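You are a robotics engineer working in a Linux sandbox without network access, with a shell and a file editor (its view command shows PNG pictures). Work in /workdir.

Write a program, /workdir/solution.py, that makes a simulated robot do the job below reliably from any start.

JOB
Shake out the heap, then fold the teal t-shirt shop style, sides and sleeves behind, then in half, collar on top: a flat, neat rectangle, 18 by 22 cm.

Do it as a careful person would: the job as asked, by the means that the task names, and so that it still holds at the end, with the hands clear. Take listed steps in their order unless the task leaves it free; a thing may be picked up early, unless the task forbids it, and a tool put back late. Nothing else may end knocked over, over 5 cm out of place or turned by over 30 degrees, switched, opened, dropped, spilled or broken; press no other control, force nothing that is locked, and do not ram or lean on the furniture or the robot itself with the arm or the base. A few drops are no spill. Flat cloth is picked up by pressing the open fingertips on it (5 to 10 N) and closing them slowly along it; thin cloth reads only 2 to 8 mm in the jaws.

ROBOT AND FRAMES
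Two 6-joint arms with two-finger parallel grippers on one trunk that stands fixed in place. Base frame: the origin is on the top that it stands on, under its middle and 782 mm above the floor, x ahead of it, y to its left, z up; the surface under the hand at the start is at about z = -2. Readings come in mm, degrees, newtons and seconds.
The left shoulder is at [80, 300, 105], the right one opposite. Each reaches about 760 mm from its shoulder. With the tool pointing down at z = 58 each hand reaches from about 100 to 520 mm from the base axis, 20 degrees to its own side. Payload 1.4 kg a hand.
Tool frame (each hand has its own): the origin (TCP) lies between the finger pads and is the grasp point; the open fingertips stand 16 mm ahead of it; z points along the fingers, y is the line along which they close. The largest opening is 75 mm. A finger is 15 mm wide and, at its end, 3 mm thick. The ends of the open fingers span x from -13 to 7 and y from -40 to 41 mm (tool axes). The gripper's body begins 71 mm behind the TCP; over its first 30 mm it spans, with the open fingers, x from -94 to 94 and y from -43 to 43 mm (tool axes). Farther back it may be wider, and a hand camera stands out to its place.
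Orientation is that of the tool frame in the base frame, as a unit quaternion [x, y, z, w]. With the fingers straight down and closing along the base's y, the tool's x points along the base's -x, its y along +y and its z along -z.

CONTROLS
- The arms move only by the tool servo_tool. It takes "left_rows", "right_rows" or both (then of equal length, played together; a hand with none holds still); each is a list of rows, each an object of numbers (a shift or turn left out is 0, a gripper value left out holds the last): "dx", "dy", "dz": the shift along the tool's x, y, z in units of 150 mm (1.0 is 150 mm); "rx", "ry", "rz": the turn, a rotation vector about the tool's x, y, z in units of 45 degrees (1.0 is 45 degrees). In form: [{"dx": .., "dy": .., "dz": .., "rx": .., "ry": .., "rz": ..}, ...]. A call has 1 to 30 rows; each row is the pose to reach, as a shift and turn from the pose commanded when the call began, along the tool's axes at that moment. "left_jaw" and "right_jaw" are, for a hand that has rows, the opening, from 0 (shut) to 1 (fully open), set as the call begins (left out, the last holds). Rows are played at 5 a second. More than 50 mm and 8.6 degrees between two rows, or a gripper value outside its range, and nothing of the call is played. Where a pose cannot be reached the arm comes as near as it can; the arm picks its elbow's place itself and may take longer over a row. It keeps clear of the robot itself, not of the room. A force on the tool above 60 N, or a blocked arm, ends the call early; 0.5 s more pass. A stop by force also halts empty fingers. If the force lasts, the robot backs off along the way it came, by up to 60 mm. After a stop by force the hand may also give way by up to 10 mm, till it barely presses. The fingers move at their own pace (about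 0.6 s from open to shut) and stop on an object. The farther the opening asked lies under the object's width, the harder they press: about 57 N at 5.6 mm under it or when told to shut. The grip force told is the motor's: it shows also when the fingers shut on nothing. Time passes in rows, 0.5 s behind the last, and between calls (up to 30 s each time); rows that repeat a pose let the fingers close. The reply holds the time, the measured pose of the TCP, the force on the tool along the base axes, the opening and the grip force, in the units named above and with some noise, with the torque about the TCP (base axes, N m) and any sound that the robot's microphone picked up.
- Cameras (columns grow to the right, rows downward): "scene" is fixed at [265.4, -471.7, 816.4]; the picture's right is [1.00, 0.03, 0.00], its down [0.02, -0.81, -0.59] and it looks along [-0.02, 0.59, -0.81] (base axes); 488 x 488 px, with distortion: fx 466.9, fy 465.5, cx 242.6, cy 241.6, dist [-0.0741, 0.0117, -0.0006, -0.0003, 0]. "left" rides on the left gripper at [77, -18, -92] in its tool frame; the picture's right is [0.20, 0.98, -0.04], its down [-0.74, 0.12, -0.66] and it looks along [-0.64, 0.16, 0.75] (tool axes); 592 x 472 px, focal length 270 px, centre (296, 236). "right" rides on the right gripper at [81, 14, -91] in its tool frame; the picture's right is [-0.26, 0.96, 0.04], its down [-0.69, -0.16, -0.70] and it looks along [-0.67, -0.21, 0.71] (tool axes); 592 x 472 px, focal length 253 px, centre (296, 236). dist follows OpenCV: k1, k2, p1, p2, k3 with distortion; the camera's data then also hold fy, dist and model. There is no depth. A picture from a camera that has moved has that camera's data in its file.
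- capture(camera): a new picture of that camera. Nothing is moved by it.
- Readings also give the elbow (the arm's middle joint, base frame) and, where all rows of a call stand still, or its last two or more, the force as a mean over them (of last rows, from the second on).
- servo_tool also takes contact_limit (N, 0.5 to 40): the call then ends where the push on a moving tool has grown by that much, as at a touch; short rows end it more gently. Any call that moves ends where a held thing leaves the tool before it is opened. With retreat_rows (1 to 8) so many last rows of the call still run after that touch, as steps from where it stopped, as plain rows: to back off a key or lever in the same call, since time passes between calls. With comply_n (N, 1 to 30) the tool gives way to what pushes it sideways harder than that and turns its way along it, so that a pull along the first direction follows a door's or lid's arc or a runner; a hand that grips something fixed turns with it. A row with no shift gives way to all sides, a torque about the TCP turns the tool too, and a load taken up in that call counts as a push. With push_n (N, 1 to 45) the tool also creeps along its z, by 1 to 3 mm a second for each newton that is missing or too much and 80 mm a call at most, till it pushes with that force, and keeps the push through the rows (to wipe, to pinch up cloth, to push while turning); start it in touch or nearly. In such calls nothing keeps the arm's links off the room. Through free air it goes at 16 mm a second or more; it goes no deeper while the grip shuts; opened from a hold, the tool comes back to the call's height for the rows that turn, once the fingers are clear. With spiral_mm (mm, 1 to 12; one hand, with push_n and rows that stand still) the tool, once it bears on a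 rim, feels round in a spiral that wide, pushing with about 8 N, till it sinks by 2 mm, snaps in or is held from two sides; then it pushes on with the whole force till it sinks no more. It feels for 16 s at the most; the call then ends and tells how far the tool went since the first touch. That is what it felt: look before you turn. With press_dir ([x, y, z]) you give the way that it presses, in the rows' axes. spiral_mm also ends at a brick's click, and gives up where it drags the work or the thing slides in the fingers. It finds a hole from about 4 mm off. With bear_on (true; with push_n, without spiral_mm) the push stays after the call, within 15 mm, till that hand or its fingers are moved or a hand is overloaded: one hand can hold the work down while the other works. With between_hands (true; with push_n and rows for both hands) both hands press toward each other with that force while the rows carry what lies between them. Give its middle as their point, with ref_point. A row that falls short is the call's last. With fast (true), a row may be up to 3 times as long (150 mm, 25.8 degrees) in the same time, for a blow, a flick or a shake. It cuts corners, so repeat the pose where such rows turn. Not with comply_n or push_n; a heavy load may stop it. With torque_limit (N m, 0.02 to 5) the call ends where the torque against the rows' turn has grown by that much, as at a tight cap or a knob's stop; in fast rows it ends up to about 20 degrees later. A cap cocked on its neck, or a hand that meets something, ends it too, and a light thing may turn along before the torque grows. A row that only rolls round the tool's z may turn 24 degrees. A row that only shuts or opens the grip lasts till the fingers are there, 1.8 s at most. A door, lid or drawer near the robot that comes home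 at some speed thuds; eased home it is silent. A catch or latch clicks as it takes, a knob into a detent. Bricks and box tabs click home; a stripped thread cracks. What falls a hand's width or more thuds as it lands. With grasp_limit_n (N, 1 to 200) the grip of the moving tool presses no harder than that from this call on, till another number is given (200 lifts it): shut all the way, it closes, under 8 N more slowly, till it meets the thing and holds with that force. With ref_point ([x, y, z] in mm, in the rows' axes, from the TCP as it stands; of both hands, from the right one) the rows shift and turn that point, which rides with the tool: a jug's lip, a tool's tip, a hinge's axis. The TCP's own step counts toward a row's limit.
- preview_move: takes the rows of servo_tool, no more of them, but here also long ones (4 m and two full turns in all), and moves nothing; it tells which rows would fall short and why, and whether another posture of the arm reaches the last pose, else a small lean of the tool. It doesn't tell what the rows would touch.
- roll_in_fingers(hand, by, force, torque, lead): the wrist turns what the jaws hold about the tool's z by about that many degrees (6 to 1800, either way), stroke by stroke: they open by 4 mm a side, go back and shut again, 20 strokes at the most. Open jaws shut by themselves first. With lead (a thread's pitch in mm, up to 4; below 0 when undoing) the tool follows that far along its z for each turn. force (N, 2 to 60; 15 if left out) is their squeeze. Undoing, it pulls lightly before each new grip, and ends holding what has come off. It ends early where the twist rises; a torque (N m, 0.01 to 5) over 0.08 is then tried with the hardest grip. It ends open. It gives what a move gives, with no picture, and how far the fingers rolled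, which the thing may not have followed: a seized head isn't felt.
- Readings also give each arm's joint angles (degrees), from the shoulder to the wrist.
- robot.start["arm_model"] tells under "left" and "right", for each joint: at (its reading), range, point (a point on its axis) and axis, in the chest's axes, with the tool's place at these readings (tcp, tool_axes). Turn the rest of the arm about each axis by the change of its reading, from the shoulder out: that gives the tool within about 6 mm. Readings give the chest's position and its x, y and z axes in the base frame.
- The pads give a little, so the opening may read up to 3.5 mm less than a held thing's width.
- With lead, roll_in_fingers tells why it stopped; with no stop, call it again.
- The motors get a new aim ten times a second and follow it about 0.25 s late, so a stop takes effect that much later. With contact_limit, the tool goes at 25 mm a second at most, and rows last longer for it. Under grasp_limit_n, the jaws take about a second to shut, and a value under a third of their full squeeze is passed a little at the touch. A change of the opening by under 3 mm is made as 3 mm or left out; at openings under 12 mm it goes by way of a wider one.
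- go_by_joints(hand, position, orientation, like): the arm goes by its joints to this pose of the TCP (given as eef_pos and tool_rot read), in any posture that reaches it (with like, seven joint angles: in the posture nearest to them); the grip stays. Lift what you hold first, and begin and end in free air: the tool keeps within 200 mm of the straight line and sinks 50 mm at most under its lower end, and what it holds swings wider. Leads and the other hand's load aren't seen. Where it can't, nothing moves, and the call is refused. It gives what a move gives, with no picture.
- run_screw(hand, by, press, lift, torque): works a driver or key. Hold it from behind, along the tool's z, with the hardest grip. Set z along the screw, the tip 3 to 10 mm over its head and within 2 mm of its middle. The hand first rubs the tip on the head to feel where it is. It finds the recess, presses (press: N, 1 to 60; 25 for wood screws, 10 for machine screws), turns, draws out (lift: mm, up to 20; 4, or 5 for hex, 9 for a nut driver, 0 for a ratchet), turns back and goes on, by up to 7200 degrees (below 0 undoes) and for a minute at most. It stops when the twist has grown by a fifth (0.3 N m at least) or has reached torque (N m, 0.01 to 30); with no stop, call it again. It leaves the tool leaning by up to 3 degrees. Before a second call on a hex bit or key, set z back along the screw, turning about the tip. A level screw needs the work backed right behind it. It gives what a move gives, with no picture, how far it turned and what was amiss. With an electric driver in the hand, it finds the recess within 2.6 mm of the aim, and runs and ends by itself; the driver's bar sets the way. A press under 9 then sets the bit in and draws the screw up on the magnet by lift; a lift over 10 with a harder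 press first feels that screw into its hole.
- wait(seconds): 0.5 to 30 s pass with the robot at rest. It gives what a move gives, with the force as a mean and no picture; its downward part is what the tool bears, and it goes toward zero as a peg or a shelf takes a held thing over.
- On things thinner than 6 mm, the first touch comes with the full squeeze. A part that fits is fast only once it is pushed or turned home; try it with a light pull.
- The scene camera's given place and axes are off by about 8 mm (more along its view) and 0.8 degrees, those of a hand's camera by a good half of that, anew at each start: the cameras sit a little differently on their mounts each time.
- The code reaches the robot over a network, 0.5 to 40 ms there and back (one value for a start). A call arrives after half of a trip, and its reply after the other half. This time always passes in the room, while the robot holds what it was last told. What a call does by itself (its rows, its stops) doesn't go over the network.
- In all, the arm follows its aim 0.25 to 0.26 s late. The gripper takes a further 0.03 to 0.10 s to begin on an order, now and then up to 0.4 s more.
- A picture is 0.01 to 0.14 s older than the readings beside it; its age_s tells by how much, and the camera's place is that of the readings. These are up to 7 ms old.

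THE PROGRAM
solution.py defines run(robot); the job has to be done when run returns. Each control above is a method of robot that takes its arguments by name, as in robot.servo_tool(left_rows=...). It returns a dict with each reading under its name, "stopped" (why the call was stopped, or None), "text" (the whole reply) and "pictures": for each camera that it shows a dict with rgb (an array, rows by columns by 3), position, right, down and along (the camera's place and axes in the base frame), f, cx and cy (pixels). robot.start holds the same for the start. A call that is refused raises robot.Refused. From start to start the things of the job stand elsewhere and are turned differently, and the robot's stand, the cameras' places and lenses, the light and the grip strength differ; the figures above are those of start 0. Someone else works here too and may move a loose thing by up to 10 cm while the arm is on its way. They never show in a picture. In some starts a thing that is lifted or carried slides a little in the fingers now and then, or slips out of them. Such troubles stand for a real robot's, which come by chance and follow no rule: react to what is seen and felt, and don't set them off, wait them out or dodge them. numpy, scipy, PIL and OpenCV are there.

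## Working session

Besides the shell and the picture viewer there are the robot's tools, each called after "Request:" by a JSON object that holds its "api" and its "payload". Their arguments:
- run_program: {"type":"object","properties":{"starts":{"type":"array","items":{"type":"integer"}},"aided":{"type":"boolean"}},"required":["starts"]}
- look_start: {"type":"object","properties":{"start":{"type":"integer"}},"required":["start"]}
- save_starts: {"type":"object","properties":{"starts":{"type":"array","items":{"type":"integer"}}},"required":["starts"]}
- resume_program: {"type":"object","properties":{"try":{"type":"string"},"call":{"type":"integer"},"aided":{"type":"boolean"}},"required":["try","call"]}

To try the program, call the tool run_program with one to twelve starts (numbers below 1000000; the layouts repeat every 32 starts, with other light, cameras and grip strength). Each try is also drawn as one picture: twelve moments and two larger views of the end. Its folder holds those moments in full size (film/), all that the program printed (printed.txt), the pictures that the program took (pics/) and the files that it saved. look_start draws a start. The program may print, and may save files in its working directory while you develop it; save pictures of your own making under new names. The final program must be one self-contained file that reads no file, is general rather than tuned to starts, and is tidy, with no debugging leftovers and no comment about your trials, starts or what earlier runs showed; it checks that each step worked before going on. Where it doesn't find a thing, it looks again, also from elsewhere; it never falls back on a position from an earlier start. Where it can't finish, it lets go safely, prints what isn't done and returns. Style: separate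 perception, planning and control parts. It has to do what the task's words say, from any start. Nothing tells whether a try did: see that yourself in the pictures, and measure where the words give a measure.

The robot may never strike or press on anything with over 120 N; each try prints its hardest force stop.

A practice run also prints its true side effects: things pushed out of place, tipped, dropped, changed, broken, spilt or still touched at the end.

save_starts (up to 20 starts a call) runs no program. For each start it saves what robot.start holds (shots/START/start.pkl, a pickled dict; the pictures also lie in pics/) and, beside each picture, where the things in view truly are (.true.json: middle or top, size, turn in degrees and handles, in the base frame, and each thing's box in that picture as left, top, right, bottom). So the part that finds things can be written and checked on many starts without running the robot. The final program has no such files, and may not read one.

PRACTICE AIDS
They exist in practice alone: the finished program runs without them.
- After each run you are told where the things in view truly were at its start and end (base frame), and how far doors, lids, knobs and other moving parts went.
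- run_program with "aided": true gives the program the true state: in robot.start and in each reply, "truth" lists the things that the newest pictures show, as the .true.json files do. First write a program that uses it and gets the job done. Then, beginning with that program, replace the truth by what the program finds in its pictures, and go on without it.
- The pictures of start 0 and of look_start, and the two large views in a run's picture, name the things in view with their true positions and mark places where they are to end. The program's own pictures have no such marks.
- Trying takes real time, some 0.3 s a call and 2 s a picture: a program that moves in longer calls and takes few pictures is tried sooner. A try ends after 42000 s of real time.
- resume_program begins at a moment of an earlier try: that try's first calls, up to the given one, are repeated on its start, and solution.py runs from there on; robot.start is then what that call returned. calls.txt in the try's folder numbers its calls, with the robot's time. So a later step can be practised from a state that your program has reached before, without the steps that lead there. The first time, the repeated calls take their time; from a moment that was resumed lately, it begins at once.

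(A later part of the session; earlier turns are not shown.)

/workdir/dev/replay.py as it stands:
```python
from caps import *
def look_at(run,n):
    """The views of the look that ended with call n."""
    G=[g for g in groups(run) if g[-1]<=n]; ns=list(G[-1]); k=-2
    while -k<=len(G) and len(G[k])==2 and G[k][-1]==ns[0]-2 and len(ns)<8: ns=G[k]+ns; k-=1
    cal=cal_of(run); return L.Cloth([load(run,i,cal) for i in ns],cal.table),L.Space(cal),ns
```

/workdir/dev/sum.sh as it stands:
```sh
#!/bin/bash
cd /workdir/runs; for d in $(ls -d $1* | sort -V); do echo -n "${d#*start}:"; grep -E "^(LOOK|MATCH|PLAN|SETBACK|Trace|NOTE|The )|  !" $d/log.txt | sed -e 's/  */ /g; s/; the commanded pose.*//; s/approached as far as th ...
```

Request:
{"api": "run_program", "payload": {"starts": [97,99,100,107,110,111,112,114,115,117,118,119], "aided": true}}

```text
start 97: the program ran to its end; ended at 710 s after 512 calls; force stops 0; side effects: none; picture: runs/032_start97/film.png
truly, at the start (base frame, mm): teal t-shirt middle [324.0, 247.0, 24.0], its own corners (two of the hem, then the upper outer ends) [[328.0, 249.0, -2.0], [381.0, 272.0, -2.0], [389.0, 260.0, 8.0], [287.0, 219.0, -3.0]], the middle of its top edge [417.0, 190.0, -2.0], 23% lying open; green napkin middle [570.0, -225.0, -3.0], its own corners [[695.0, -370.0, -3.0], [715.0, -111.0, -3.0], [453.0, -86.0, -3.0], [433.0, -346.0, -3.0]], 100% lying open; lantern switch middle [726.0, -332.0, 28.0], turned to 0.0 degrees (shut 0.0, open 60.0); wind-up lantern middle [759.0, -394.0, 71.0], turned -152.0 degrees; bean bowl middle [761.0, 119.0, 22.0], turned 103.0 degrees
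truly, at the end (base frame, mm): teal t-shirt middle [414.0, 61.0, 10.0], its own corners (two of the hem, then the upper outer ends) [[516.0, 115.0, 7.0], [530.0, 68.0, 18.0], [350.0, 61.0, 5.0], [429.0, 38.0, 17.0]], the middle of its top edge [494.0, 83.0, 7.0], 25% lying open; green napkin middle [570.0, -225.0, -3.0], its own corners [[695.0, -370.0, -3.0], [715.0, -111.0, -3.0], [453.0, -86.0, -3.0], [433.0, -346.0, -3.0]], 100% lying open; lantern crank middle [727.0, -410.0, 183.0], turned to 0.0 degrees (shut 0.0, open 360.0); lantern switch middle [726.0, -332.0, 28.0], turned to 0.0 degrees (shut 0.0, open 60.0)
truly, parts that move: lantern switch turns from 0 (shut) to 60 (open) degrees: 0 at the start, 0 to 0 on the way, 0 at the end; lantern crank turns from 0 (shut) to 360 (open) degrees: 0 at the start, 0 to 0 on the way, 0 at the end; coffee mill crank turns from 0 (shut) to 360 (open) degrees: 0 at the start, 0 to 0 on the way, 0 at the end; coffee mill drawer slides from 0 (shut) to 75 (open) mm: 0 at the start, 0 to 0 on the way, 0 at the end

start 99: the program ran to its end; ended at 677 s after 476 calls; force stops 0; side effects: none; picture: runs/032_start99/film.png
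truly, at the start (base frame, mm): teal t-shirt middle [401.0, 243.0, 26.0], its own corners (two of the hem, then the upper outer ends) [[421.0, 250.0, 1.0], [451.0, 286.0, 28.0], [434.0, 326.0, 0.0], [367.0, 203.0, 0.0]], the middle of its top edge [345.0, 316.0, 5.0], 20% lying open; green napkin middle [671.0, -177.0, -1.0], its own corners [[808.0, -311.0, -1.0], [807.0, -51.0, 0.0], [544.0, -48.0, -1.0], [545.0, -309.0, 0.0]], 100% lying open
truly, at the end (base frame, mm): teal t-shirt middle [319.0, -48.0, 6.0], its own corners (two of the hem, then the upper outer ends) [[270.0, 216.0, 0.0], [524.0, 95.0, 1.0], [431.0, -248.0, 5.0], [201.0, -16.0, 20.0]], the middle of its top edge [255.0, -203.0, 35.0], 81% lying open; green napkin middle [671.0, -178.0, -1.0], its own corners [[808.0, -311.0, -1.0], [805.0, -50.0, 0.0], [542.0, -51.0, -1.0], [545.0, -310.0, 0.0]], 100% lying open
truly, parts that move: lantern switch turns from 0 (shut) to 60 (open) degrees: 0 at the start, 0 to 0 on the way, 0 at the end; coffee mill crank turns from 0 (shut) to 360 (open) degrees: 0 at the start, 0 to 0 on the way, 0 at the end
ne 1777, in _
    if _STATE.get('t', 0) > T_LIMIT[0] and not _STATE.get('stroke'): old(self); print('LOOK', _STATE['n']); raise SystemError('time')
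                                                                                                            ^^^^^^^^^^^^^^^^^^^^^^^^^
SystemError: time

start 100: the program ran to its end; ended at 669 s after 454 calls; force stops 0; side effects: none; picture: runs/032_start100/film.png
truly, at the start (base frame, mm): teal t-shirt middle [359.0, 353.0, 28.0], its own corners (two of the hem, then the upper outer ends) [[377.0, 428.0, -1.0], [373.0, 396.0, 11.0], [285.0, 428.0, -1.0], [441.0, 324.0, -1.0]], the middle of its top edge [259.0, 316.0, 2.0], 19% lying open; green napkin middle [644.0, -104.0, -2.0], its own corners [[793.0, -224.0, -2.0], [767.0, 35.0, -1.0], [505.0, 13.0, -2.0], [531.0, -246.0, -1.0]], 100% lying open; bean bowl middle [722.0, 194.0, 23.0], turned 152.0 degrees
truly, at the end (base frame, mm): teal t-shirt middle [369.0, -11.0, 5.0], its own corners (two of the hem, then the upper outer ends) [[384.0, 223.0, 24.0], [554.0, 149.0, 3.0], [527.0, -181.0, 9.0], [194.0, -47.0, -1.0]], the middle of its top edge [288.0, -188.0, 0.0], 72% lying open; green napkin middle [644.0, -104.0, -2.0], its own corners [[793.0, -224.0, -2.0], [767.0, 35.0, -1.0], [505.0, 13.0, -2.0], [531.0, -246.0, -1.0]], 100% lying open; bean bowl middle [722.0, 194.0, 23.0], turned 152.0 degrees
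truly, parts that move: coffee mill crank turns from 0 (shut) to 360 (open) degrees: -0 at the start, -0 to -0 on the way, -0 at the end; coffee mill drawer slides from 0 (shut) to 75 (open) mm: 0 at the start, 0 to 0 on the way, 0 at the end; lantern crank turns from 0 (shut) to 360 (open) degrees: 0 at the start, 0 to 0 on the way, 0 at the end; lantern switch turns from 0 (shut) to 60 (open) degrees: 0 at the start, 0 to 0 on the way, 0 at the end
ne 1777, in _
    if _STATE.get('t', 0) > T_LIMIT[0] and not _STATE.get('stroke'): old(self); print('LOOK', _STATE['n']); raise SystemError('time')
                                                                                                            ^^^^^^^^^^^^^^^^^^^^^^^^^
SystemError: time

start 107: the program ran to its end; ended at 366 s after 260 calls; force stops 0; side effects: none; picture: runs/032_start107/film.png
truly, at the start (base frame, mm): teal t-shirt middle [344.0, 350.0, 25.0], its own corners (two of the hem, then the upper outer ends) [[373.0, 395.0, -4.0], [344.0, 379.0, -4.0], [315.0, 339.0, -5.0], [361.0, 417.0, -4.0]], the middle of its top edge [225.0, 345.0, -4.0], 20% lying open; green napkin middle [586.0, -187.0, -5.0], its own corners [[719.0, -324.0, -5.0], [725.0, -64.0, -5.0], [462.0, -55.0, -5.0], [456.0, -315.0, -5.0]], 100% lying open; bean bowl middle [710.0, 191.0, 20.0], turned 146.0 degrees; lantern crank middle [798.0, -237.0, 180.0], turned to 0.0 degrees (shut 0.0, open 360.0); wind-up lantern middle [828.0, -256.0, 69.0], turned 149.0 degrees
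truly, at the end (base frame, mm): teal t-shirt middle [412.0, 85.0, 9.0], its own corners (two of the hem, then the upper outer ends) [[484.0, 153.0, 7.0], [504.0, 124.0, 9.0], [374.0, 46.0, -1.0], [384.0, 64.0, 5.0]], the middle of its top edge [492.0, 149.0, 7.0], 25% lying open; green napkin middle [585.0, -190.0, -5.0], its own corners [[717.0, -328.0, -5.0], [723.0, -68.0, -5.0], [461.0, -58.0, -5.0], [454.0, -318.0, -5.0]], 100% lying open; lantern crank middle [798.0, -237.0, 180.0], turned to 0.0 degrees (shut 0.0, open 360.0); bean bowl middle [710.0, 191.0, 20.0], turned 146.0 degrees
truly, parts that move: lantern crank turns from 0 (shut) to 360 (open) degrees: 0 at the start, 0 to 0 on the way, 0 at the end; lantern switch turns from 0 (shut) to 60 (open) degrees: 0 at the start, 0 to 0 on the way, 0 at the end; coffee mill drawer slides from 0 (shut) to 75 (open) mm: 0 at the start, 0 to 0 on the way, 0 at the end; coffee mill crank turns from 0 (shut) to 360 (open) degrees: 0 at the start, 0 to 0 on the way, 0 at the end

start 110: the program ran to its end; ended at 790 s after 466 calls; force stops 0; side effects: none; picture: runs/032_start110/film.png
truly, at the start (base frame, mm): teal t-shirt middle [335.0, 335.0, 28.0], its own corners (two of the hem, then the upper outer ends) [[372.0, 317.0, 1.0], [373.0, 384.0, 1.0], [363.0, 411.0, 13.0], [341.0, 251.0, 1.0]], the middle of its top edge [389.0, 414.0, 2.0], 21% lying open; green napkin middle [621.0, -149.0, 0.0], its own corners [[757.0, -284.0, 0.0], [756.0, -23.0, 0.0], [493.0, -21.0, 0.0], [494.0, -281.0, 0.0]], 100% lying open; bean bowl middle [775.0, 125.0, 25.0], turned 67.0 degrees
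truly, at the end (base frame, mm): teal t-shirt middle [455.0, 107.0, 17.0], its own corners (two of the hem, then the upper outer ends) [[493.0, 196.0, 5.0], [543.0, 159.0, 17.0], [453.0, 110.0, 20.0], [486.0, 54.0, 12.0]], the middle of its top edge [528.0, 166.0, 41.0], 23% lying open; green napkin middle [621.0, -149.0, 0.0], its own corners [[757.0, -284.0, 0.0], [756.0, -23.0, 0.0], [493.0, -21.0, 0.0], [494.0, -281.0, 0.0]], 100% lying open
truly, parts that move: lantern crank turns from 0 (shut) to 360 (open) degrees: 0 at the start, 0 to 0 on the way, 0 at the end; coffee mill crank turns from 0 (shut) to 360 (open) degrees: -0 at the start, -0 to -0 on the way, -0 at the end; coffee mill drawer slides from 0 (shut) to 75 (open) mm: -0 at the start, -0 to -0 on the way, -0 at the end

start 111: the program ran to its end; ended at 529 s after 441 calls; force stops 0; side effects: none; picture: runs/032_start111/film.png
truly, at the start (base frame, mm): teal t-shirt middle [376.0, 271.0, 25.0], its own corners (two of the hem, then the upper outer ends) [[432.0, 261.0, 0.0], [399.0, 337.0, 1.0], [369.0, 369.0, 0.0], [428.0, 195.0, 0.0]], the middle of its top edge [274.0, 293.0, 7.0], 20% lying open; green napkin middle [566.0, -237.0, -1.0], its own corners [[684.0, -387.0, -1.0], [716.0, -129.0, 0.0], [455.0, -93.0, -1.0], [424.0, -352.0, 0.0]], 100% lying open; wind-up lantern middle [765.0, -391.0, 74.0], turned 176.0 degrees; lantern switch middle [770.0, -320.0, 31.0], turned to 0.0 degrees (shut 0.0, open 60.0); lemon half middle [793.0, -177.0, 15.0], turned 79.0 degrees
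truly, at the end (base frame, mm): teal t-shirt middle [444.0, 86.0, 13.0], its own corners (two of the hem, then the upper outer ends) [[533.0, 161.0, 6.0], [535.0, 143.0, 16.0], [379.0, 73.0, 10.0], [431.0, 53.0, 14.0]], the middle of its top edge [533.0, 113.0, 25.0], 25% lying open; green napkin middle [566.0, -237.0, -1.0], its own corners [[684.0, -387.0, -1.0], [716.0, -129.0, 0.0], [455.0, -94.0, -1.0], [424.0, -352.0, 0.0]], 100% lying open; lantern crank middle [729.0, -388.0, 185.0], turned to 0.0 degrees (shut 0.0, open 360.0)
truly, parts that move: lantern switch turns from 0 (shut) to 60 (open) degrees: 0 at the start, 0 to 0 on the way, 0 at the end; lantern crank turns from 0 (shut) to 360 (open) degrees: 0 at the start, 0 to 0 on the way, 0 at the end; coffee mill crank turns from 0 (shut) to 360 (open) degrees: 0 at the start, 0 to 0 on the way, 0 at the end

start 112: the program ran to its end; ended at 670 s after 489 calls; force stops 0; side effects: none; picture: runs/032_start112/film.png
truly, at the start (base frame, mm): teal t-shirt middle [391.0, 320.0, 18.0], its own corners (two of the hem, then the upper outer ends) [[447.0, 363.0, -5.0], [380.0, 388.0, -6.0], [326.0, 388.0, -6.0], [477.0, 315.0, -6.0]], the middle of its top edge [312.0, 270.0, -2.0], 22% lying open; green napkin middle [634.0, -139.0, -7.0], its own corners [[778.0, -265.0, -7.0], [762.0, -5.0, -6.0], [499.0, -18.0, -7.0], [516.0, -278.0, -6.0]], 100% lying open; bean bowl middle [743.0, 243.0, 19.0], turned 57.0 degrees
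truly, at the end (base frame, mm): teal t-shirt middle [297.0, 7.0, 0.0], its own corners (two of the hem, then the upper outer ends) [[363.0, 220.0, 6.0], [529.0, 120.0, -2.0], [414.0, -141.0, -6.0], [55.0, 39.0, -1.0]], the middle of its top edge [194.0, -161.0, -4.0], 83% lying open; green napkin middle [634.0, -139.0, -7.0], its own corners [[778.0, -265.0, -7.0], [761.0, -5.0, -6.0], [499.0, -19.0, -7.0], [516.0, -278.0, -6.0]], 100% lying open; bean bowl middle [743.0, 243.0, 19.0], turned 57.0 degrees
truly, parts that move: coffee mill crank turns from 0 (shut) to 360 (open) degrees: 0 at the start, 0 to 0 on the way, 0 at the end; lantern crank turns from 0 (shut) to 360 (open) degrees: 0 at the start, 0 to 0 on the way, 0 at the end; lantern switch turns from 0 (shut) to 60 (open) degrees: 0 at the start, 0 to 0 on the way, 0 at the end; coffee mill drawer slides from 0 (shut) to 75 (open) mm: 0 at the start, 0 to 0 on the way, 0 at the end
ne 1777, in _
    if _STATE.get('t', 0) > T_LIMIT[0] and not _STATE.get('stroke'): old(self); print('LOOK', _STATE['n']); raise SystemError('time')
                                                                                                            ^^^^^^^^^^^^^^^^^^^^^^^^^
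SystemError: time

start 114: the program ran to its end; ended at 792 s after 556 calls; force stops 0; side effects: none; picture: runs/032_start114/film.png
truly, at the start (base frame, mm): teal t-shirt middle [296.0, 287.0, 23.0], its own corners (two of the hem, then the upper outer ends) [[268.0, 271.0, -4.0], [299.0, 217.0, -4.0], [346.0, 191.0, 22.0], [241.0, 345.0, -4.0]], the middle of its top edge [302.0, 206.0, 11.0], 20% lying open; green napkin middle [559.0, -227.0, -5.0], its own corners [[696.0, -361.0, -5.0], [694.0, -100.0, -5.0], [431.0, -98.0, -5.0], [433.0, -358.0, -5.0]], 100% lying open; wind-up lantern middle [772.0, -344.0, 70.0], turned 126.0 degrees; bean bowl middle [760.0, 115.0, 20.0], turned 43.0 degrees
truly, at the end (base frame, mm): teal t-shirt middle [449.0, 84.0, 9.0], its own corners (two of the hem, then the upper outer ends) [[536.0, 163.0, 19.0], [546.0, 151.0, 4.0], [392.0, 64.0, 3.0], [452.0, 37.0, 8.0]], the middle of its top edge [528.0, 139.0, 15.0], 26% lying open; green napkin middle [559.0, -227.0, -5.0], its own corners [[696.0, -361.0, -5.0], [694.0, -100.0, -4.0], [431.0, -98.0, -5.0], [433.0, -358.0, -4.0]], 100% lying open; lantern crank middle [751.0, -315.0, 181.0], turned to 0.0 degrees (shut 0.0, open 360.0)
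truly, parts that move: lantern crank turns from 0 (shut) to 360 (open) degrees: 0 at the start, 0 to 0 on the way, 0 at the end; lantern switch turns from 0 (shut) to 60 (open) degrees: 0 at the start, 0 to 0 on the way, 0 at the end; coffee mill crank turns from 0 (shut) to 360 (open) degrees: -0 at the start, -0 to -0 on the way, -0 at the end; coffee mill drawer slides from 0 (shut) to 75 (open) mm: 0 at the start, 0 to 0 on the way, 0 at the end

start 115: the program ran to its end; ended at 681 s after 506 calls; force stops 0; side effects: none; picture: runs/032_start115/film.png
truly, at the start (base frame, mm): teal t-shirt middle [424.0, 221.0, 21.0], its own corners (two of the hem, then the upper outer ends) [[445.0, 171.0, -5.0], [406.0, 292.0, -5.0], [389.0, 333.0, 3.0], [490.0, 135.0, -5.0]], the middle of its top edge [507.0, 284.0, -5.0], 24% lying open; green napkin middle [665.0, -201.0, -6.0], its own corners [[798.0, -338.0, -6.0], [802.0, -78.0, -6.0], [539.0, -70.0, -6.0], [535.0, -330.0, -6.0]], 100% lying open
truly, at the end (base frame, mm): teal t-shirt middle [366.0, 2.0, 1.0], its own corners (two of the hem, then the upper outer ends) [[485.0, 224.0, 2.0], [607.0, 36.0, 10.0], [395.0, -152.0, -5.0], [154.0, 122.0, -2.0]], the middle of its top edge [230.0, -120.0, -5.0], 70% lying open; green napkin middle [665.0, -201.0, -6.0], its own corners [[798.0, -338.0, -6.0], [802.0, -78.0, -6.0], [539.0, -70.0, -6.0], [535.0, -330.0, -6.0]], 100% lying open
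truly, parts that move: coffee mill crank turns from 0 (shut) to 360 (open) degrees: 0 at the start, 0 to 0 on the way, 0 at the end; lantern switch turns from 0 (shut) to 60 (open) degrees: 0 at the start, 0 to 0 on the way, 0 at the end
ne 1777, in _
    if _STATE.get('t', 0) > T_LIMIT[0] and not _STATE.get('stroke'): old(self); print('LOOK', _STATE['n']); raise SystemError('time')
                                                                                                            ^^^^^^^^^^^^^^^^^^^^^^^^^
SystemError: time

start 117: the program ran to its end; ended at 479 s after 339 calls; force stops 0; side effects: none; picture: runs/032_start117/film.png
truly, at the start (base frame, mm): teal t-shirt middle [293.0, 287.0, 22.0], its own corners (two of the hem, then the upper outer ends) [[303.0, 283.0, -3.0], [252.0, 253.0, -3.0], [234.0, 272.0, 6.0], [325.0, 356.0, -4.0]], the middle of its top edge [189.0, 330.0, -2.0], 25% lying open; green napkin middle [536.0, -242.0, -4.0], its own corners [[666.0, -382.0, -4.0], [677.0, -122.0, -4.0], [414.0, -108.0, -4.0], [404.0, -368.0, -4.0]], 100% lying open; lantern switch middle [708.0, -373.0, 28.0], turned to 0.0 degrees (shut 0.0, open 60.0); wind-up lantern middle [750.0, -430.0, 71.0], turned -143.0 degrees; bean bowl middle [676.0, 35.0, 21.0], turned 113.0 degrees
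truly, at the end (base frame, mm): teal t-shirt middle [418.0, 43.0, 10.0], its own corners (two of the hem, then the upper outer ends) [[518.0, 89.0, 15.0], [518.0, 60.0, 19.0], [394.0, 53.0, 1.0], [426.0, -26.0, 12.0]], the middle of its top edge [507.0, 79.0, 17.0], 27% lying open; green napkin middle [536.0, -242.0, -4.0], its own corners [[666.0, -382.0, -4.0], [677.0, -122.0, -4.0], [414.0, -108.0, -4.0], [404.0, -368.0, -4.0]], 100% lying open; lantern crank middle [721.0, -451.0, 182.0], turned to 0.0 degrees (shut 0.0, open 360.0); lantern switch middle [708.0, -373.0, 28.0], turned to 0.0 degrees (shut 0.0, open 60.0); bean bowl middle [676.0, 35.0, 21.0], turned 113.0 degrees
truly, parts that move: lantern switch turns from 0 (shut) to 60 (open) degrees: 0 at the start, 0 to 0 on the way, 0 at the end; lantern crank turns from 0 (shut) to 360 (open) degrees: 0 at the start, 0 to 0 on the way, 0 at the end; coffee mill crank turns from 0 (shut) to 360 (open) degrees: 0 at the start, 0 to 0 on the way, 0 at the end

start 118: the program ran to its end; ended at 693 s after 450 calls; force stops 0; side effects: none; picture: runs/032_start118/film.png
truly, at the start (base frame, mm): teal t-shirt middle [315.0, 276.0, 18.0], its own corners (two of the hem, then the upper outer ends) [[227.0, 268.0, -6.0], [284.0, 268.0, 24.0], [249.0, 213.0, 23.0], [364.0, 348.0, -7.0]], the middle of its top edge [261.0, 188.0, -2.0], 21% lying open; green napkin middle [562.0, -178.0, -8.0], its own corners [[705.0, -306.0, -8.0], [692.0, -46.0, -7.0], [429.0, -56.0, -8.0], [442.0, -315.0, -7.0]], 100% lying open; bean bowl middle [637.0, 151.0, 18.0], turned 46.0 degrees; lantern switch middle [788.0, -274.0, 24.0], turned to 0.0 degrees (shut 0.0, open 60.0); wind-up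 lantern middle [816.0, -338.0, 67.0], turned -156.0 degrees; lemon half middle [771.0, -93.0, 8.0], turned 52.0 degrees; near right chair middle [534.0, 335.0, -261.0], turned 4.0 degrees
truly, at the end (base frame, mm): teal t-shirt middle [306.0, 52.0, -2.0], its own corners (two of the hem, then the upper outer ends) [[419.0, 291.0, 5.0], [557.0, 46.0, -6.0], [318.0, -116.0, -2.0], [236.0, 101.0, -7.0]], the middle of its top edge [138.0, -50.0, -5.0], 80% lying open; green napkin middle [539.0, -159.0, -7.0], its own corners [[672.0, -297.0, -8.0], [678.0, -36.0, -7.0], [415.0, -27.0, -8.0], [409.0, -287.0, -7.0]], 100% lying open; bean bowl middle [637.0, 151.0, 18.0], turned 46.0 degrees; lantern crank middle [784.0, -353.0, 178.0], turned to 0.0 degrees (shut 0.0, open 360.0)
truly, parts that move: lantern switch turns from 0 (shut) to 60 (open) degrees: 0 at the start, 0 to 0 on the way, 0 at the end; lantern crank turns from 0 (shut) to 360 (open) degrees: 0 at the start, 0 to 0 on the way, 0 at the end; coffee mill crank turns from 0 (shut) to 360 (open) degrees: 0 at the start, 0 to 0 on the way, 0 at the end; coffee mill drawer slides from 0 (shut) to 75 (open) mm: 0 at the start, 0 to 0 on the way, 0 at the end
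ne 1777, in _
    if _STATE.get('t', 0) > T_LIMIT[0] and not _STATE.get('stroke'): old(self); print('LOOK', _STATE['n']); raise SystemError('time')
                                                                                                            ^^^^^^^^^^^^^^^^^^^^^^^^^
SystemError: time

start 119: the program ran to its end; ended at 695 s after 428 calls; force stops 0; side effects: none; picture: runs/032_start119/film.png
truly, at the start (base frame, mm): teal t-shirt middle [415.0, 295.0, 30.0], its own corners (two of the hem, then the upper outer ends) [[459.0, 299.0, -4.0], [425.0, 240.0, -4.0], [416.0, 269.0, -4.0], [479.0, 327.0, -3.0]], the middle of its top edge [317.0, 264.0, -2.0], 17% lying open; green napkin middle [655.0, -149.0, -5.0], its own corners [[789.0, -286.0, -5.0], [793.0, -26.0, -5.0], [530.0, -19.0, -5.0], [526.0, -279.0, -5.0]], 100% lying open
truly, at the end (base frame, mm): teal t-shirt middle [272.0, -45.0, 5.0], its own corners (two of the hem, then the upper outer ends) [[278.0, 146.0, -4.0], [129.0, 118.0, 3.0], [314.0, -97.0, 4.0], [444.0, -73.0, 1.0]], the middle of its top edge [310.0, -261.0, 11.0], 52% lying open; green napkin middle [655.0, -149.0, -5.0], its own corners [[789.0, -286.0, -5.0], [793.0, -26.0, -5.0], [530.0, -19.0, -5.0], [526.0, -279.0, -5.0]], 100% lying open
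truly, parts that move: coffee mill crank turns from 0 (shut) to 360 (open) degrees: 0 at the start, 0 to 0 on the way, 0 at the end; lantern switch turns from 0 (shut) to 60 (open) degrees: 0 at the start, 0 to 0 on the way, 0 at the end; lantern crank turns from 0 (shut) to 360 (open) degrees: 0 at the start, 0 to 0 on the way, 0 at the end
ne 1777, in _
    if _STATE.get('t', 0) > T_LIMIT[0] and not _STATE.get('stroke'): old(self); print('LOOK', _STATE['n']); raise SystemError('time')
                                                                                                            ^^^^^^^^^^^^^^^^^^^^^^^^^
SystemError: time
```

```bash
cd /workdir && rm -rf runs/031_* && dev/sum.sh 032 && cd dev && H=170 python3 zoom.py 3 440 '032_start97:-1' '032_start107:-1' '032_start110:-1' '032_start111:-1' '032_start114:-1' '032_start117:-1'
```

```text
97: #24[.24] heap #41[.22] end #58[.32] ends<(-150) #86[.60] corn<(-155) | ! left hand out of reach, : row 1 (row 1: the arm can't take that pose from this posture; short by | |a move ended early carry_out/spread/let_go/set_jaws/play| #115[f30s67 D] hem>(30) #139[f18s10 D] shou<(20) #160[f9s0 D][f9] SIDE+ #177[f17] SIDE- #195[f16] SLEEVE+ #209[f19] SLEEVE- #223 #229[.50] heap #246[.23] end #263[.35] ends<(-145) #290[.38] corn<(-155) #314[f49s0 D] side<(65) #337[f30s16 D] shou<(20) #358[f16s20 D] shou<(20) #379[f12s8 D][f12] SIDE+ #395 #401[f72s71 D] shou<(20) #426[f6s22 D][f6] SIDE+ #442[f26] SIDE- #460[f26] SLEEVE+ #474[f16] SLEEVE- #488[f20] HALVE #503 PAT #512 |NOTE packet 181x206 fill 0.93 front 1| |The shirt is folded, 181 by 206 mm, with the collar on top.| t709.8 w7552
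99: #21[.19] heap #38[.23] end #58[.31] ends<(145) #79[f76 U] side>(-70) #104[f53s92 D] shou<(55) #129[f29s87 D] shou<(60) #151[.65] corn<(-155) #175[f17 U] shou<(60) #199[f19s45 D] shou<(60) #221[f7s31 D] hem>(60) #245[f8s10 D][f8] SIDE+ #261 #267[f72s99 D] side>(65) #291[f26s43 D] shou<(60) #318[f6s7 D][f6] SIDE+ #334 #340[f63s76 D] side>(65) #364[f44s45 D] shou<(60) #389[f6s4 D][f6] SIDE+ #404[f23] SIDE- #422 #428[.53] corn<(155) #453[f28 U] shou<(60) #476 |Traceback (most recent call last):| t677.1 w7326
100: #27[.20] heap #44[.22] end #61[.33] ends<(155) #88[f82 U] side<(-70) #112[f45s64 D] shou<(65) #136[f38s92 D] shou<(60) #158[f45s95 D] side>(60) #181[f7s9 D][f7] SIDE+ |the cloth is not in the fingers stroke/pinch/check_held| #195[f7] SIDE+ #210[f9] SIDE- #227[f21] SLEEVE+ #241[f18] SLEEVE- #256 #262[.51] heap #279[.28] end #296[.33] ends<(155) #320[.64] end #340[.37] ends<(160) #364[f103 U] side<(-70) #388[f16s66 D] shou<(70) #411[f70s52 D] side<(70) #433[f9s4 D][f9] SIDE+ #448 #454 |Traceback (most recent call last):| t668.8 w7090
107: #27[.22] heap #44[.24] end #61[.29] ends<(145) #84[f128s59 D] hem>(45) #108[f28s6 D] shou<(35) #130[f17s7 D] shou<(25) #151[f17s6 D] hem>(30) #173[f6s0 D][f6] SIDE+ #189[f22] SIDE- #207[f20] SLEEVE+ #221[f15] SLEEVE- #235[f13] HALVE #251 PAT #260 |NOTE packet 182x211 fill 0.94 front 1| |The shirt is folded, 182 by 211 mm, with the collar on top.| t365.8 w3112
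110: #27[.23] heap #45[.27] end #62[.46] corn<(-155) #88[f22 U] shou<(-70) #112[f13 U] shou<(70) #135[f55 U] side<(70) #159[f7 U] shou<(60) #181[.55] corn<(-165) #203[f94 U] side<(-70) #228[f81 U] shou<(-70) #251[f9 U] shou<(-70) #273[f11 U] side<(-70) #294[f7 U] shou<(60) #316[f74s64 D] side<(-70) #338[f87 U] hem>(60) #364[f13s0 D][f13] SIDE- #381[f18] SIDE+ #396[f21] SLEEVE- #411[f23] SLEEVE+ #425[f22] SLIDE #440[f24] HALVE #457 PAT #466 |NOTE packet 168x209 fill 0.97 front 1| |The shirt is folded, 168 by 209 mm, with the collar on top.| t789.8 w7916
111: #27[.21] heap #50[.21] end #73[.24] ends<(-155) #102[f24s91 D] side<(65) #129[f17s0 D] side<(65) #155[f16s0 D] shou<(20) #183[f17s29 D] shou<(20) #210[f16s9 D] hem>(25) #240[f10s7 D][f10] SIDE+ #262[f17] SIDE- #280[f19] SLEEVE+ #294[f16] SLEEVE- #308[f22] SLIDE #327[f20] HALVE |the cloth is not in the fingers stroke/pinch/check_held| #349[f17] HALVE |the cloth is not in the fingers stroke/pinch/check_held| #370[f23] SLIDE #390[f19] SLIDE #409[f19] HALVE #432 PAT #441 |NOTE packet 179x208 fill 0.94 front 1| |The shirt is folded, 179 by 208 mm, with the collar on top.| t528.8 w3957
112: #27[.21] heap #44[.35] end #61[.29] ends<(150) #84[.53] corn<(-155) #108[f21s0 D] side<(-70) #129[f102s0 D] shou<(50) #153[f8s20 D] shou<(65) #175[f13s8 D][f13] SIDE+ #191 #197[f68s88 D] shou<(60) #229[f10s7 D][f10] SIDE+ #248 #257[f62s59 D] side<(70) #280[f55s3 D] shou<(60) #306[f4s10 D][f4] SIDE+ #325 #334[f64s56 D] shou<(60) #367[f6s6 D][f6] SIDE- #388[f20] SIDE+ #407 #416[.55] corn<(-175) #439[.53] corn<(-155) #465[f74s119 D] hem>(60) #489 |Traceback (most recent call last):| t670.2 w6822
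114: #24[.21] heap #41[.37] end #59[.31] ends<(-145) #87[.38] corn<(-160) #111[f21s0 D] side<(-70) #135[f60s30 D] shou<(20) #163[f4s2 D][f4] SIDE+ #180[f16] SIDE- #198[f21] SLEEVE+ #214[f23] SLEEVE- #229[f21] SLIDE #243 #249[.46] heap #266[.27] end #283[.37] ends<(-150) #308[f100s74 D] shou<(20) #331[f66s9 D] shou<(20) #352[f30s26 D] hem>(30) #376[f52s47 D] shou<(20) #401[f6s26 D] shou<(20) #425[f7s23 D] hem>(25) #453[f6s6 D][f6] SIDE+ #469[f17] SIDE- #487[f17] SLEEVE+ #501[f17] SLEEVE- #515[f18] SLIDE #530[f22] HALVE #547 PAT #556 |NOTE packet 179x216 fill 0.94 front 1| |The shirt is folded, 179 by 216 mm, with the collar on top.| t791.9 w7929
115: #24[.25] heap #42[.40] end #65[.39] ends<(-140) #84[.50] corn<(-160) #112[f148 U] shou<(60) #137[f33s28 D] shou<(60) #161[f16s9 D] hem>(60) #185[f30s35 D] shou<(60) #209[f10s12 D][f10] SIDE+ #225[f15] SIDE- |the cloth is not in the fingers stroke/pinch/check_held| #246[f14] SIDE- #264 #270[.51] corn<(-155) #295[f45 U] shou<(60) #322[f13s45 D] shou<(60) #349[f16s49 D] hem>(60) #376[f9s0 D][f9] SIDE+ #395 #404[f69s54 D] shou<(60) #436[f6s0 D][f6] SIDE- #454[f8] SIDE+ #470 #479[.54] corn<(-165) #506 |Traceback (most recent call last):| t680.6 w6325
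117: #27[.26] heap #44[.29] end #61[.33] ends<(-150) #83[.43] corn<(-165) #104[f78s76 D] side<(60) #127[f103s55 D] hem>(15) #152[f83s0 D] shou<(20) #175[f6s0 D][f6] SIDE+ #190 #196[f74s52 D] shou<(20) #226[f4s0 D][f4] SIDE+ #241[f22] SIDE- #259[f17] SLEEVE+ #273[f15] HALVE |the cloth is not in the fingers stroke/pinch/check_held| #287[f21] SLEEVE- #301[f24] HALVE |the cloth is not in the fingers stroke/pinch/check_held| #314[f24] HALVE #330 PAT #339 |NOTE packet 196x212 fill 0.92 front 1| |The shirt is folded, 196 by 212 mm, with the collar on top.| t479.0 w4423
118: #24[.22] heap #41[.32] end #59[.30] ends<(-140) #84[.58] corn<(150) #106[f11s0 D] side<(150) #134[f35 U] hem>(40) #155[f39s0 D] shou<(25) #178[f31s10 D] shou<(55) #201[f25s14 D] hem>(55) #222[f6s3 D] shou<(25) #250[f6s2 D][f6] SIDE- #273[f9] SLIDE #288[f9] SIDE+ #305 #311[.53] corn<(-155) #336[f139s2 D] side<(50) #358[.68] corn<(150) #382[f98s0 D] hem>(30) #411[f32s57 D] shou<(25) #431[f17s55 D] shou<(25) #450 |Traceback (most recent call last):| t693.1 w7692
119: #27[.19] heap #44[.28] end #61[.26] ends<(150) #85[.65] corn<(-155) #109[f86s26 D] shou<(70) #133[.60] corn<(-155) | ! right hand out of reach, : row 1 (row 1: the arm can't take that pose from this posture; short by| |a move ended early carry_out/spread/let_go/set_jaws/play| #165[f92s103 D] corn<(-160) #190[.64] corn<(-165) #214[.70] corn<(160) #236[f66 U] hem>(35) #256[f62s63 D] shou<(60) #279[.66] corn<(-155) #302[f135s0 D] shou<(70) #324[.67] corn<(-160) #350[f89 U] hem>(65) #373[.50] corn<(-180) #395[.45] corn<(-155) #428 |Traceback (most recent call last):| t695.0 w7655
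```

View /workdir/view/m.jpg

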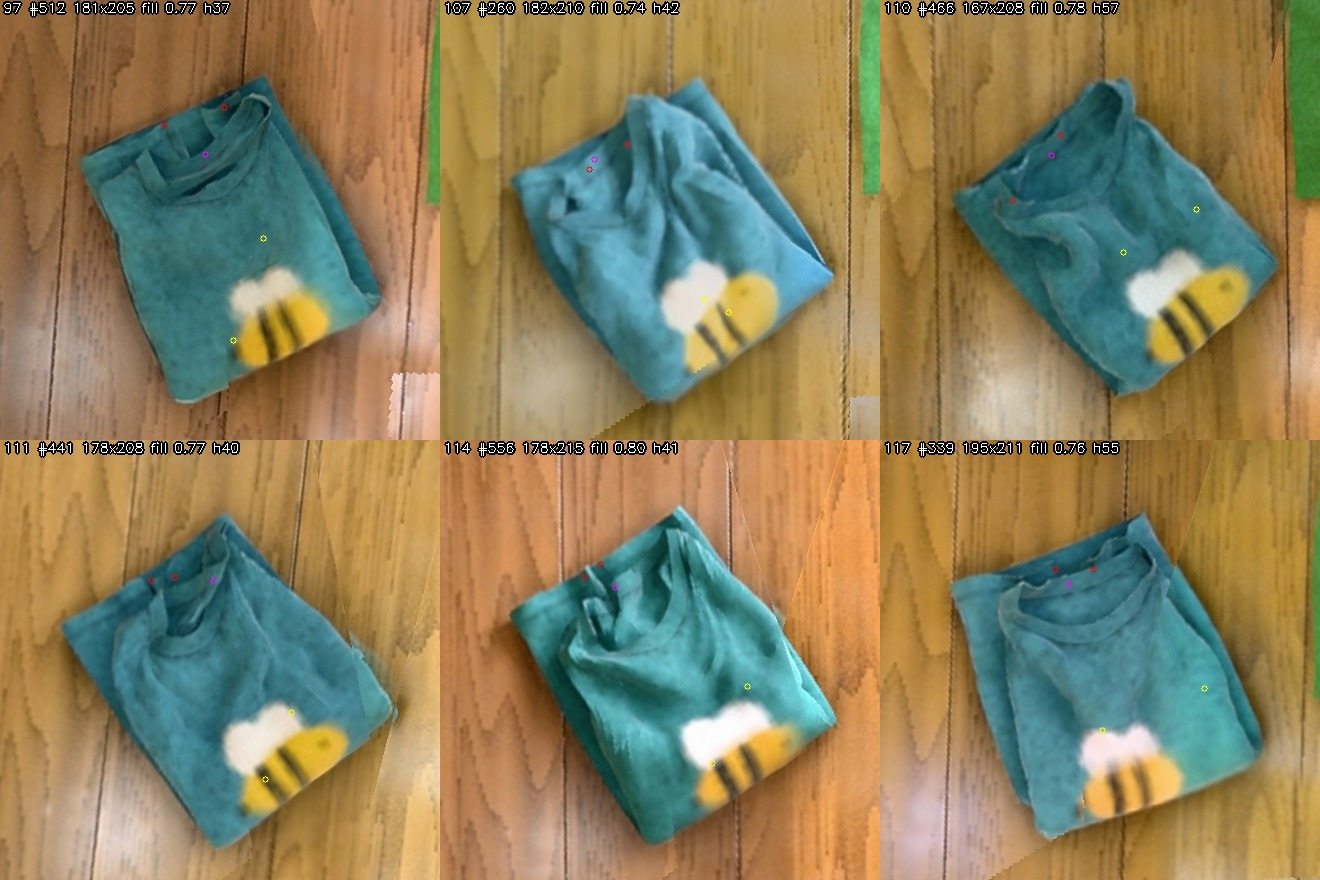

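```bash
cd /workdir/dev && H=290 python3 zoom.py 4 400 '032_start97:395,442' '032_start99:261,334,404,422' '032_start100:210,448' '032_start112:191,248,325,388' && grep -h MATCH ../runs/032*/log.txt | grep -E "\) [-+]" | cut -d' ' -f2,5- | sed 's/  */ /g; s/\.[0-9]* / /g; s/\.[0-9]*\]/]/g' | head -70
```

```text
210 f9 D(352,-18,61) + k0 [145 330] [-175 353] [ 84 86 117 139 74]
227 f21 D(359,-19,60) +- k0 [151 326] [-120 340] [ 83 87 122 144 80 ] [ 84 86 84 109 49]
241 f18 D(359,-18,61) +- k0 [ 90 225] [-131 326] [81 90 89 88 79] [ 86 87 91 122 51]
189 f22 D(327,39,31) + k1 [123 309] [-190 343] [ 88 91 104 121 54 ]
207 f20 D(330,38,28) +- k0 [122 308] [-150 335] [ 87 92 103 121 48] [ 87 90 93 142 76]
221 f15 D(337,27,33) +- k0 [ 89 299] [-129 347] [84 89 87 88 82] [ 88 83 76 120 124]
235 f13 D(335,29,31) +- k0 [ 85 217] [-89 219] [86 89 83 82 75] [86 87 87 78 83]
381 f18 D(320,41,55) - k0 [240 314] [-146 337] [ 80 83 78 133 62 ]
396 f21 D(315,45,55) -+ k0 [145 319] [-152 335] [ 86 89 85 138 67] [ 95 85 113 140 65]
411 f23 D(309,50,53) -+ k0 [133 326] [-89 227 ] [82 90 88 87 83] [ 94 80 103 127 48]
425 f22 D(316,46,52) -+ k0 [ 81 215] [-84 225] [75 83 83 82 79] [87 82 79 74 64 ]
440 f24 D(375,48,36) -+ k0 [ 81 216] [-86 300] [71 81 83 85 84] [73 82 78 73 62]
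262 f17 D(316,25,25) + k1 [124 324] [-192 261] [ 89 87 86 118 68]
280 f19 D(323,24,24) +- k0 [127 325] [-148 330 ] [ 80 86 85 118 70] [ 84 84 103 140 62]
294 f16 D(324,24,25) +- k0 [ 90 275] [-149 331] [75 88 90 84 78] [ 87 85 104 140 58]
308 f22 D(323,25,24) +- k0 [ 89 216] [-87 216 ] [78 88 87 80 74 ] [84 87 84 75 65]
327 f20 D(374,43,31) +- k0 [ 86 225] [-89 218] [79 87 84 78 67] [81 85 87 80 81]
349 f17 D(373,38,34) +- k0 [ 85 229] [-89 217 ] [81 86 84 78 70] [82 86 87 78 74]
370 f23 D(371,32,37) +- k0 [ 87 216] [-86 216] [78 86 86 82 74] [86 84 83 73 63]
390 f19 D(375,37,35) +- k0 [ 86 224] [-87 218] [81 86 84 80 74] [82 84 85 79 71]
409 f19 D(375,36,35) +- k0 [ 88 223] [-86 217 ] [78 86 84 80 74] [83 84 84 77 71]
388 f20 D(364,-53,71) - k0 [245 311] [-143 340 ] [ 85 81 74 131 58 ]
180 f16 D(336,41,20) + k0 [140 321] [-205 300] [ 87 88 119 138 62]
198 f21 D(344,33,23) +- k0 [154 310] [-125 342] [ 77 86 129 151 76] [ 83 86 82 112 49 ]
214 f23 D(344,32,24) +- k0 [ 89 284] [-124 344] [75 86 88 89 82] [ 84 87 81 110 45]
229 f21 D(342,34,22) +- k0 [ 86 222] [-85 220] [78 86 85 84 76] [80 88 84 79 65]
469 f17 D(326,34,24) + k1 [131 324] [-205 263] [ 88 89 100 125 71]
487 f17 D(334,31,22) +- k0 [135 325] [-125 345] [ 81 85 102 129 70] [ 83 85 95 118 70]
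501 f17 D(334,32,23) +- k0 [ 91 219 ] [-123 343] [76 90 90 87 76] [ 87 87 93 115 67]
515 f18 D(334,35,21) +- k0 [ 88 230] [-88 289] [79 90 86 81 69] [84 88 87 87 80]
530 f22 D(376,41,33) +- k0 [ 90 215] [-89 323] [78 90 87 81 65] [86 86 88 88 81]
225 f15 D(350,-31,55) + k0 [124 325] [-222 293] [ 88 87 84 122 69]
246 f14 D(353,-34,54) + k0 [126 327] [-226 305 ] [ 89 86 84 125 71]
454 f8 D(362,-56,68) - k0 [244 323] [-132 333] [ 89 84 80 127 69]
241 f22 D(335,15,26) + k0 [145 331] [-217 284] [ 84 88 87 142 49]
259 f17 D(347,-4,28) +- k1 [173 304] [-102 337] [ 82 95 151 170 78] [ 87 91 85 100 93]
273 f15 D(346,-1,27) +- k1 [ 97 222] [-112 344] [82 96 95 89 76] [ 86 94 92 110 85]
287 f21 D(346,-1,26) +- k0 [ 96 216] [-120 293] [85 96 93 86 69] [ 85 96 101 119 68]
301 f24 D(343,4,25) +- k0 [ 92 215] [-94 231] [83 93 89 81 62] [84 89 92 91 77]
314 f24 D(342,2,26) +- k0 [ 91 216] [-91 235] [82 92 88 75 60] [84 89 90 88 71]
273 f9 D(327,127,22) - k0 [184 323] [-140 327] [ 90 87 91 131 85 ]
288 f9 D(372,48,40) - k0 [221 307] [-123 330] [ 91 81 83 120 83]
177 f17 D(335,49,24) + k0 [128 327] [-239 298] [ 83 87 112 127 65 ]
195 f16 D(340,51,21) +- k0 [120 301 ] [-159 325] [ 85 86 80 119 55] [ 82 85 89 151 81]
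209 f19 D(336,49,23) +- k0 [ 92 217] [-153 327] [81 92 89 83 67] [ 88 88 88 144 73]
442 f26 D(333,24,25) + k0 [141 321 ] [-215 273] [ 84 89 105 136 43]
460 f26 D(333,26,22) +- k0 [139 326] [-146 336] [ 82 86 99 132 34] [ 81 81 92 143 78]
474 f16 D(334,22,26) +- k0 [ 90 295] [-143 335] [74 86 89 89 75] [ 87 82 88 140 65]
488 f20 D(333,23,23) +- k0 [ 89 218] [-90 247] [83 88 86 83 64] [81 88 89 85 79 ]
404 f23 D(342,-34,56) + k0 [133 303] [-218 306] [ 89 83 111 124 47]
```

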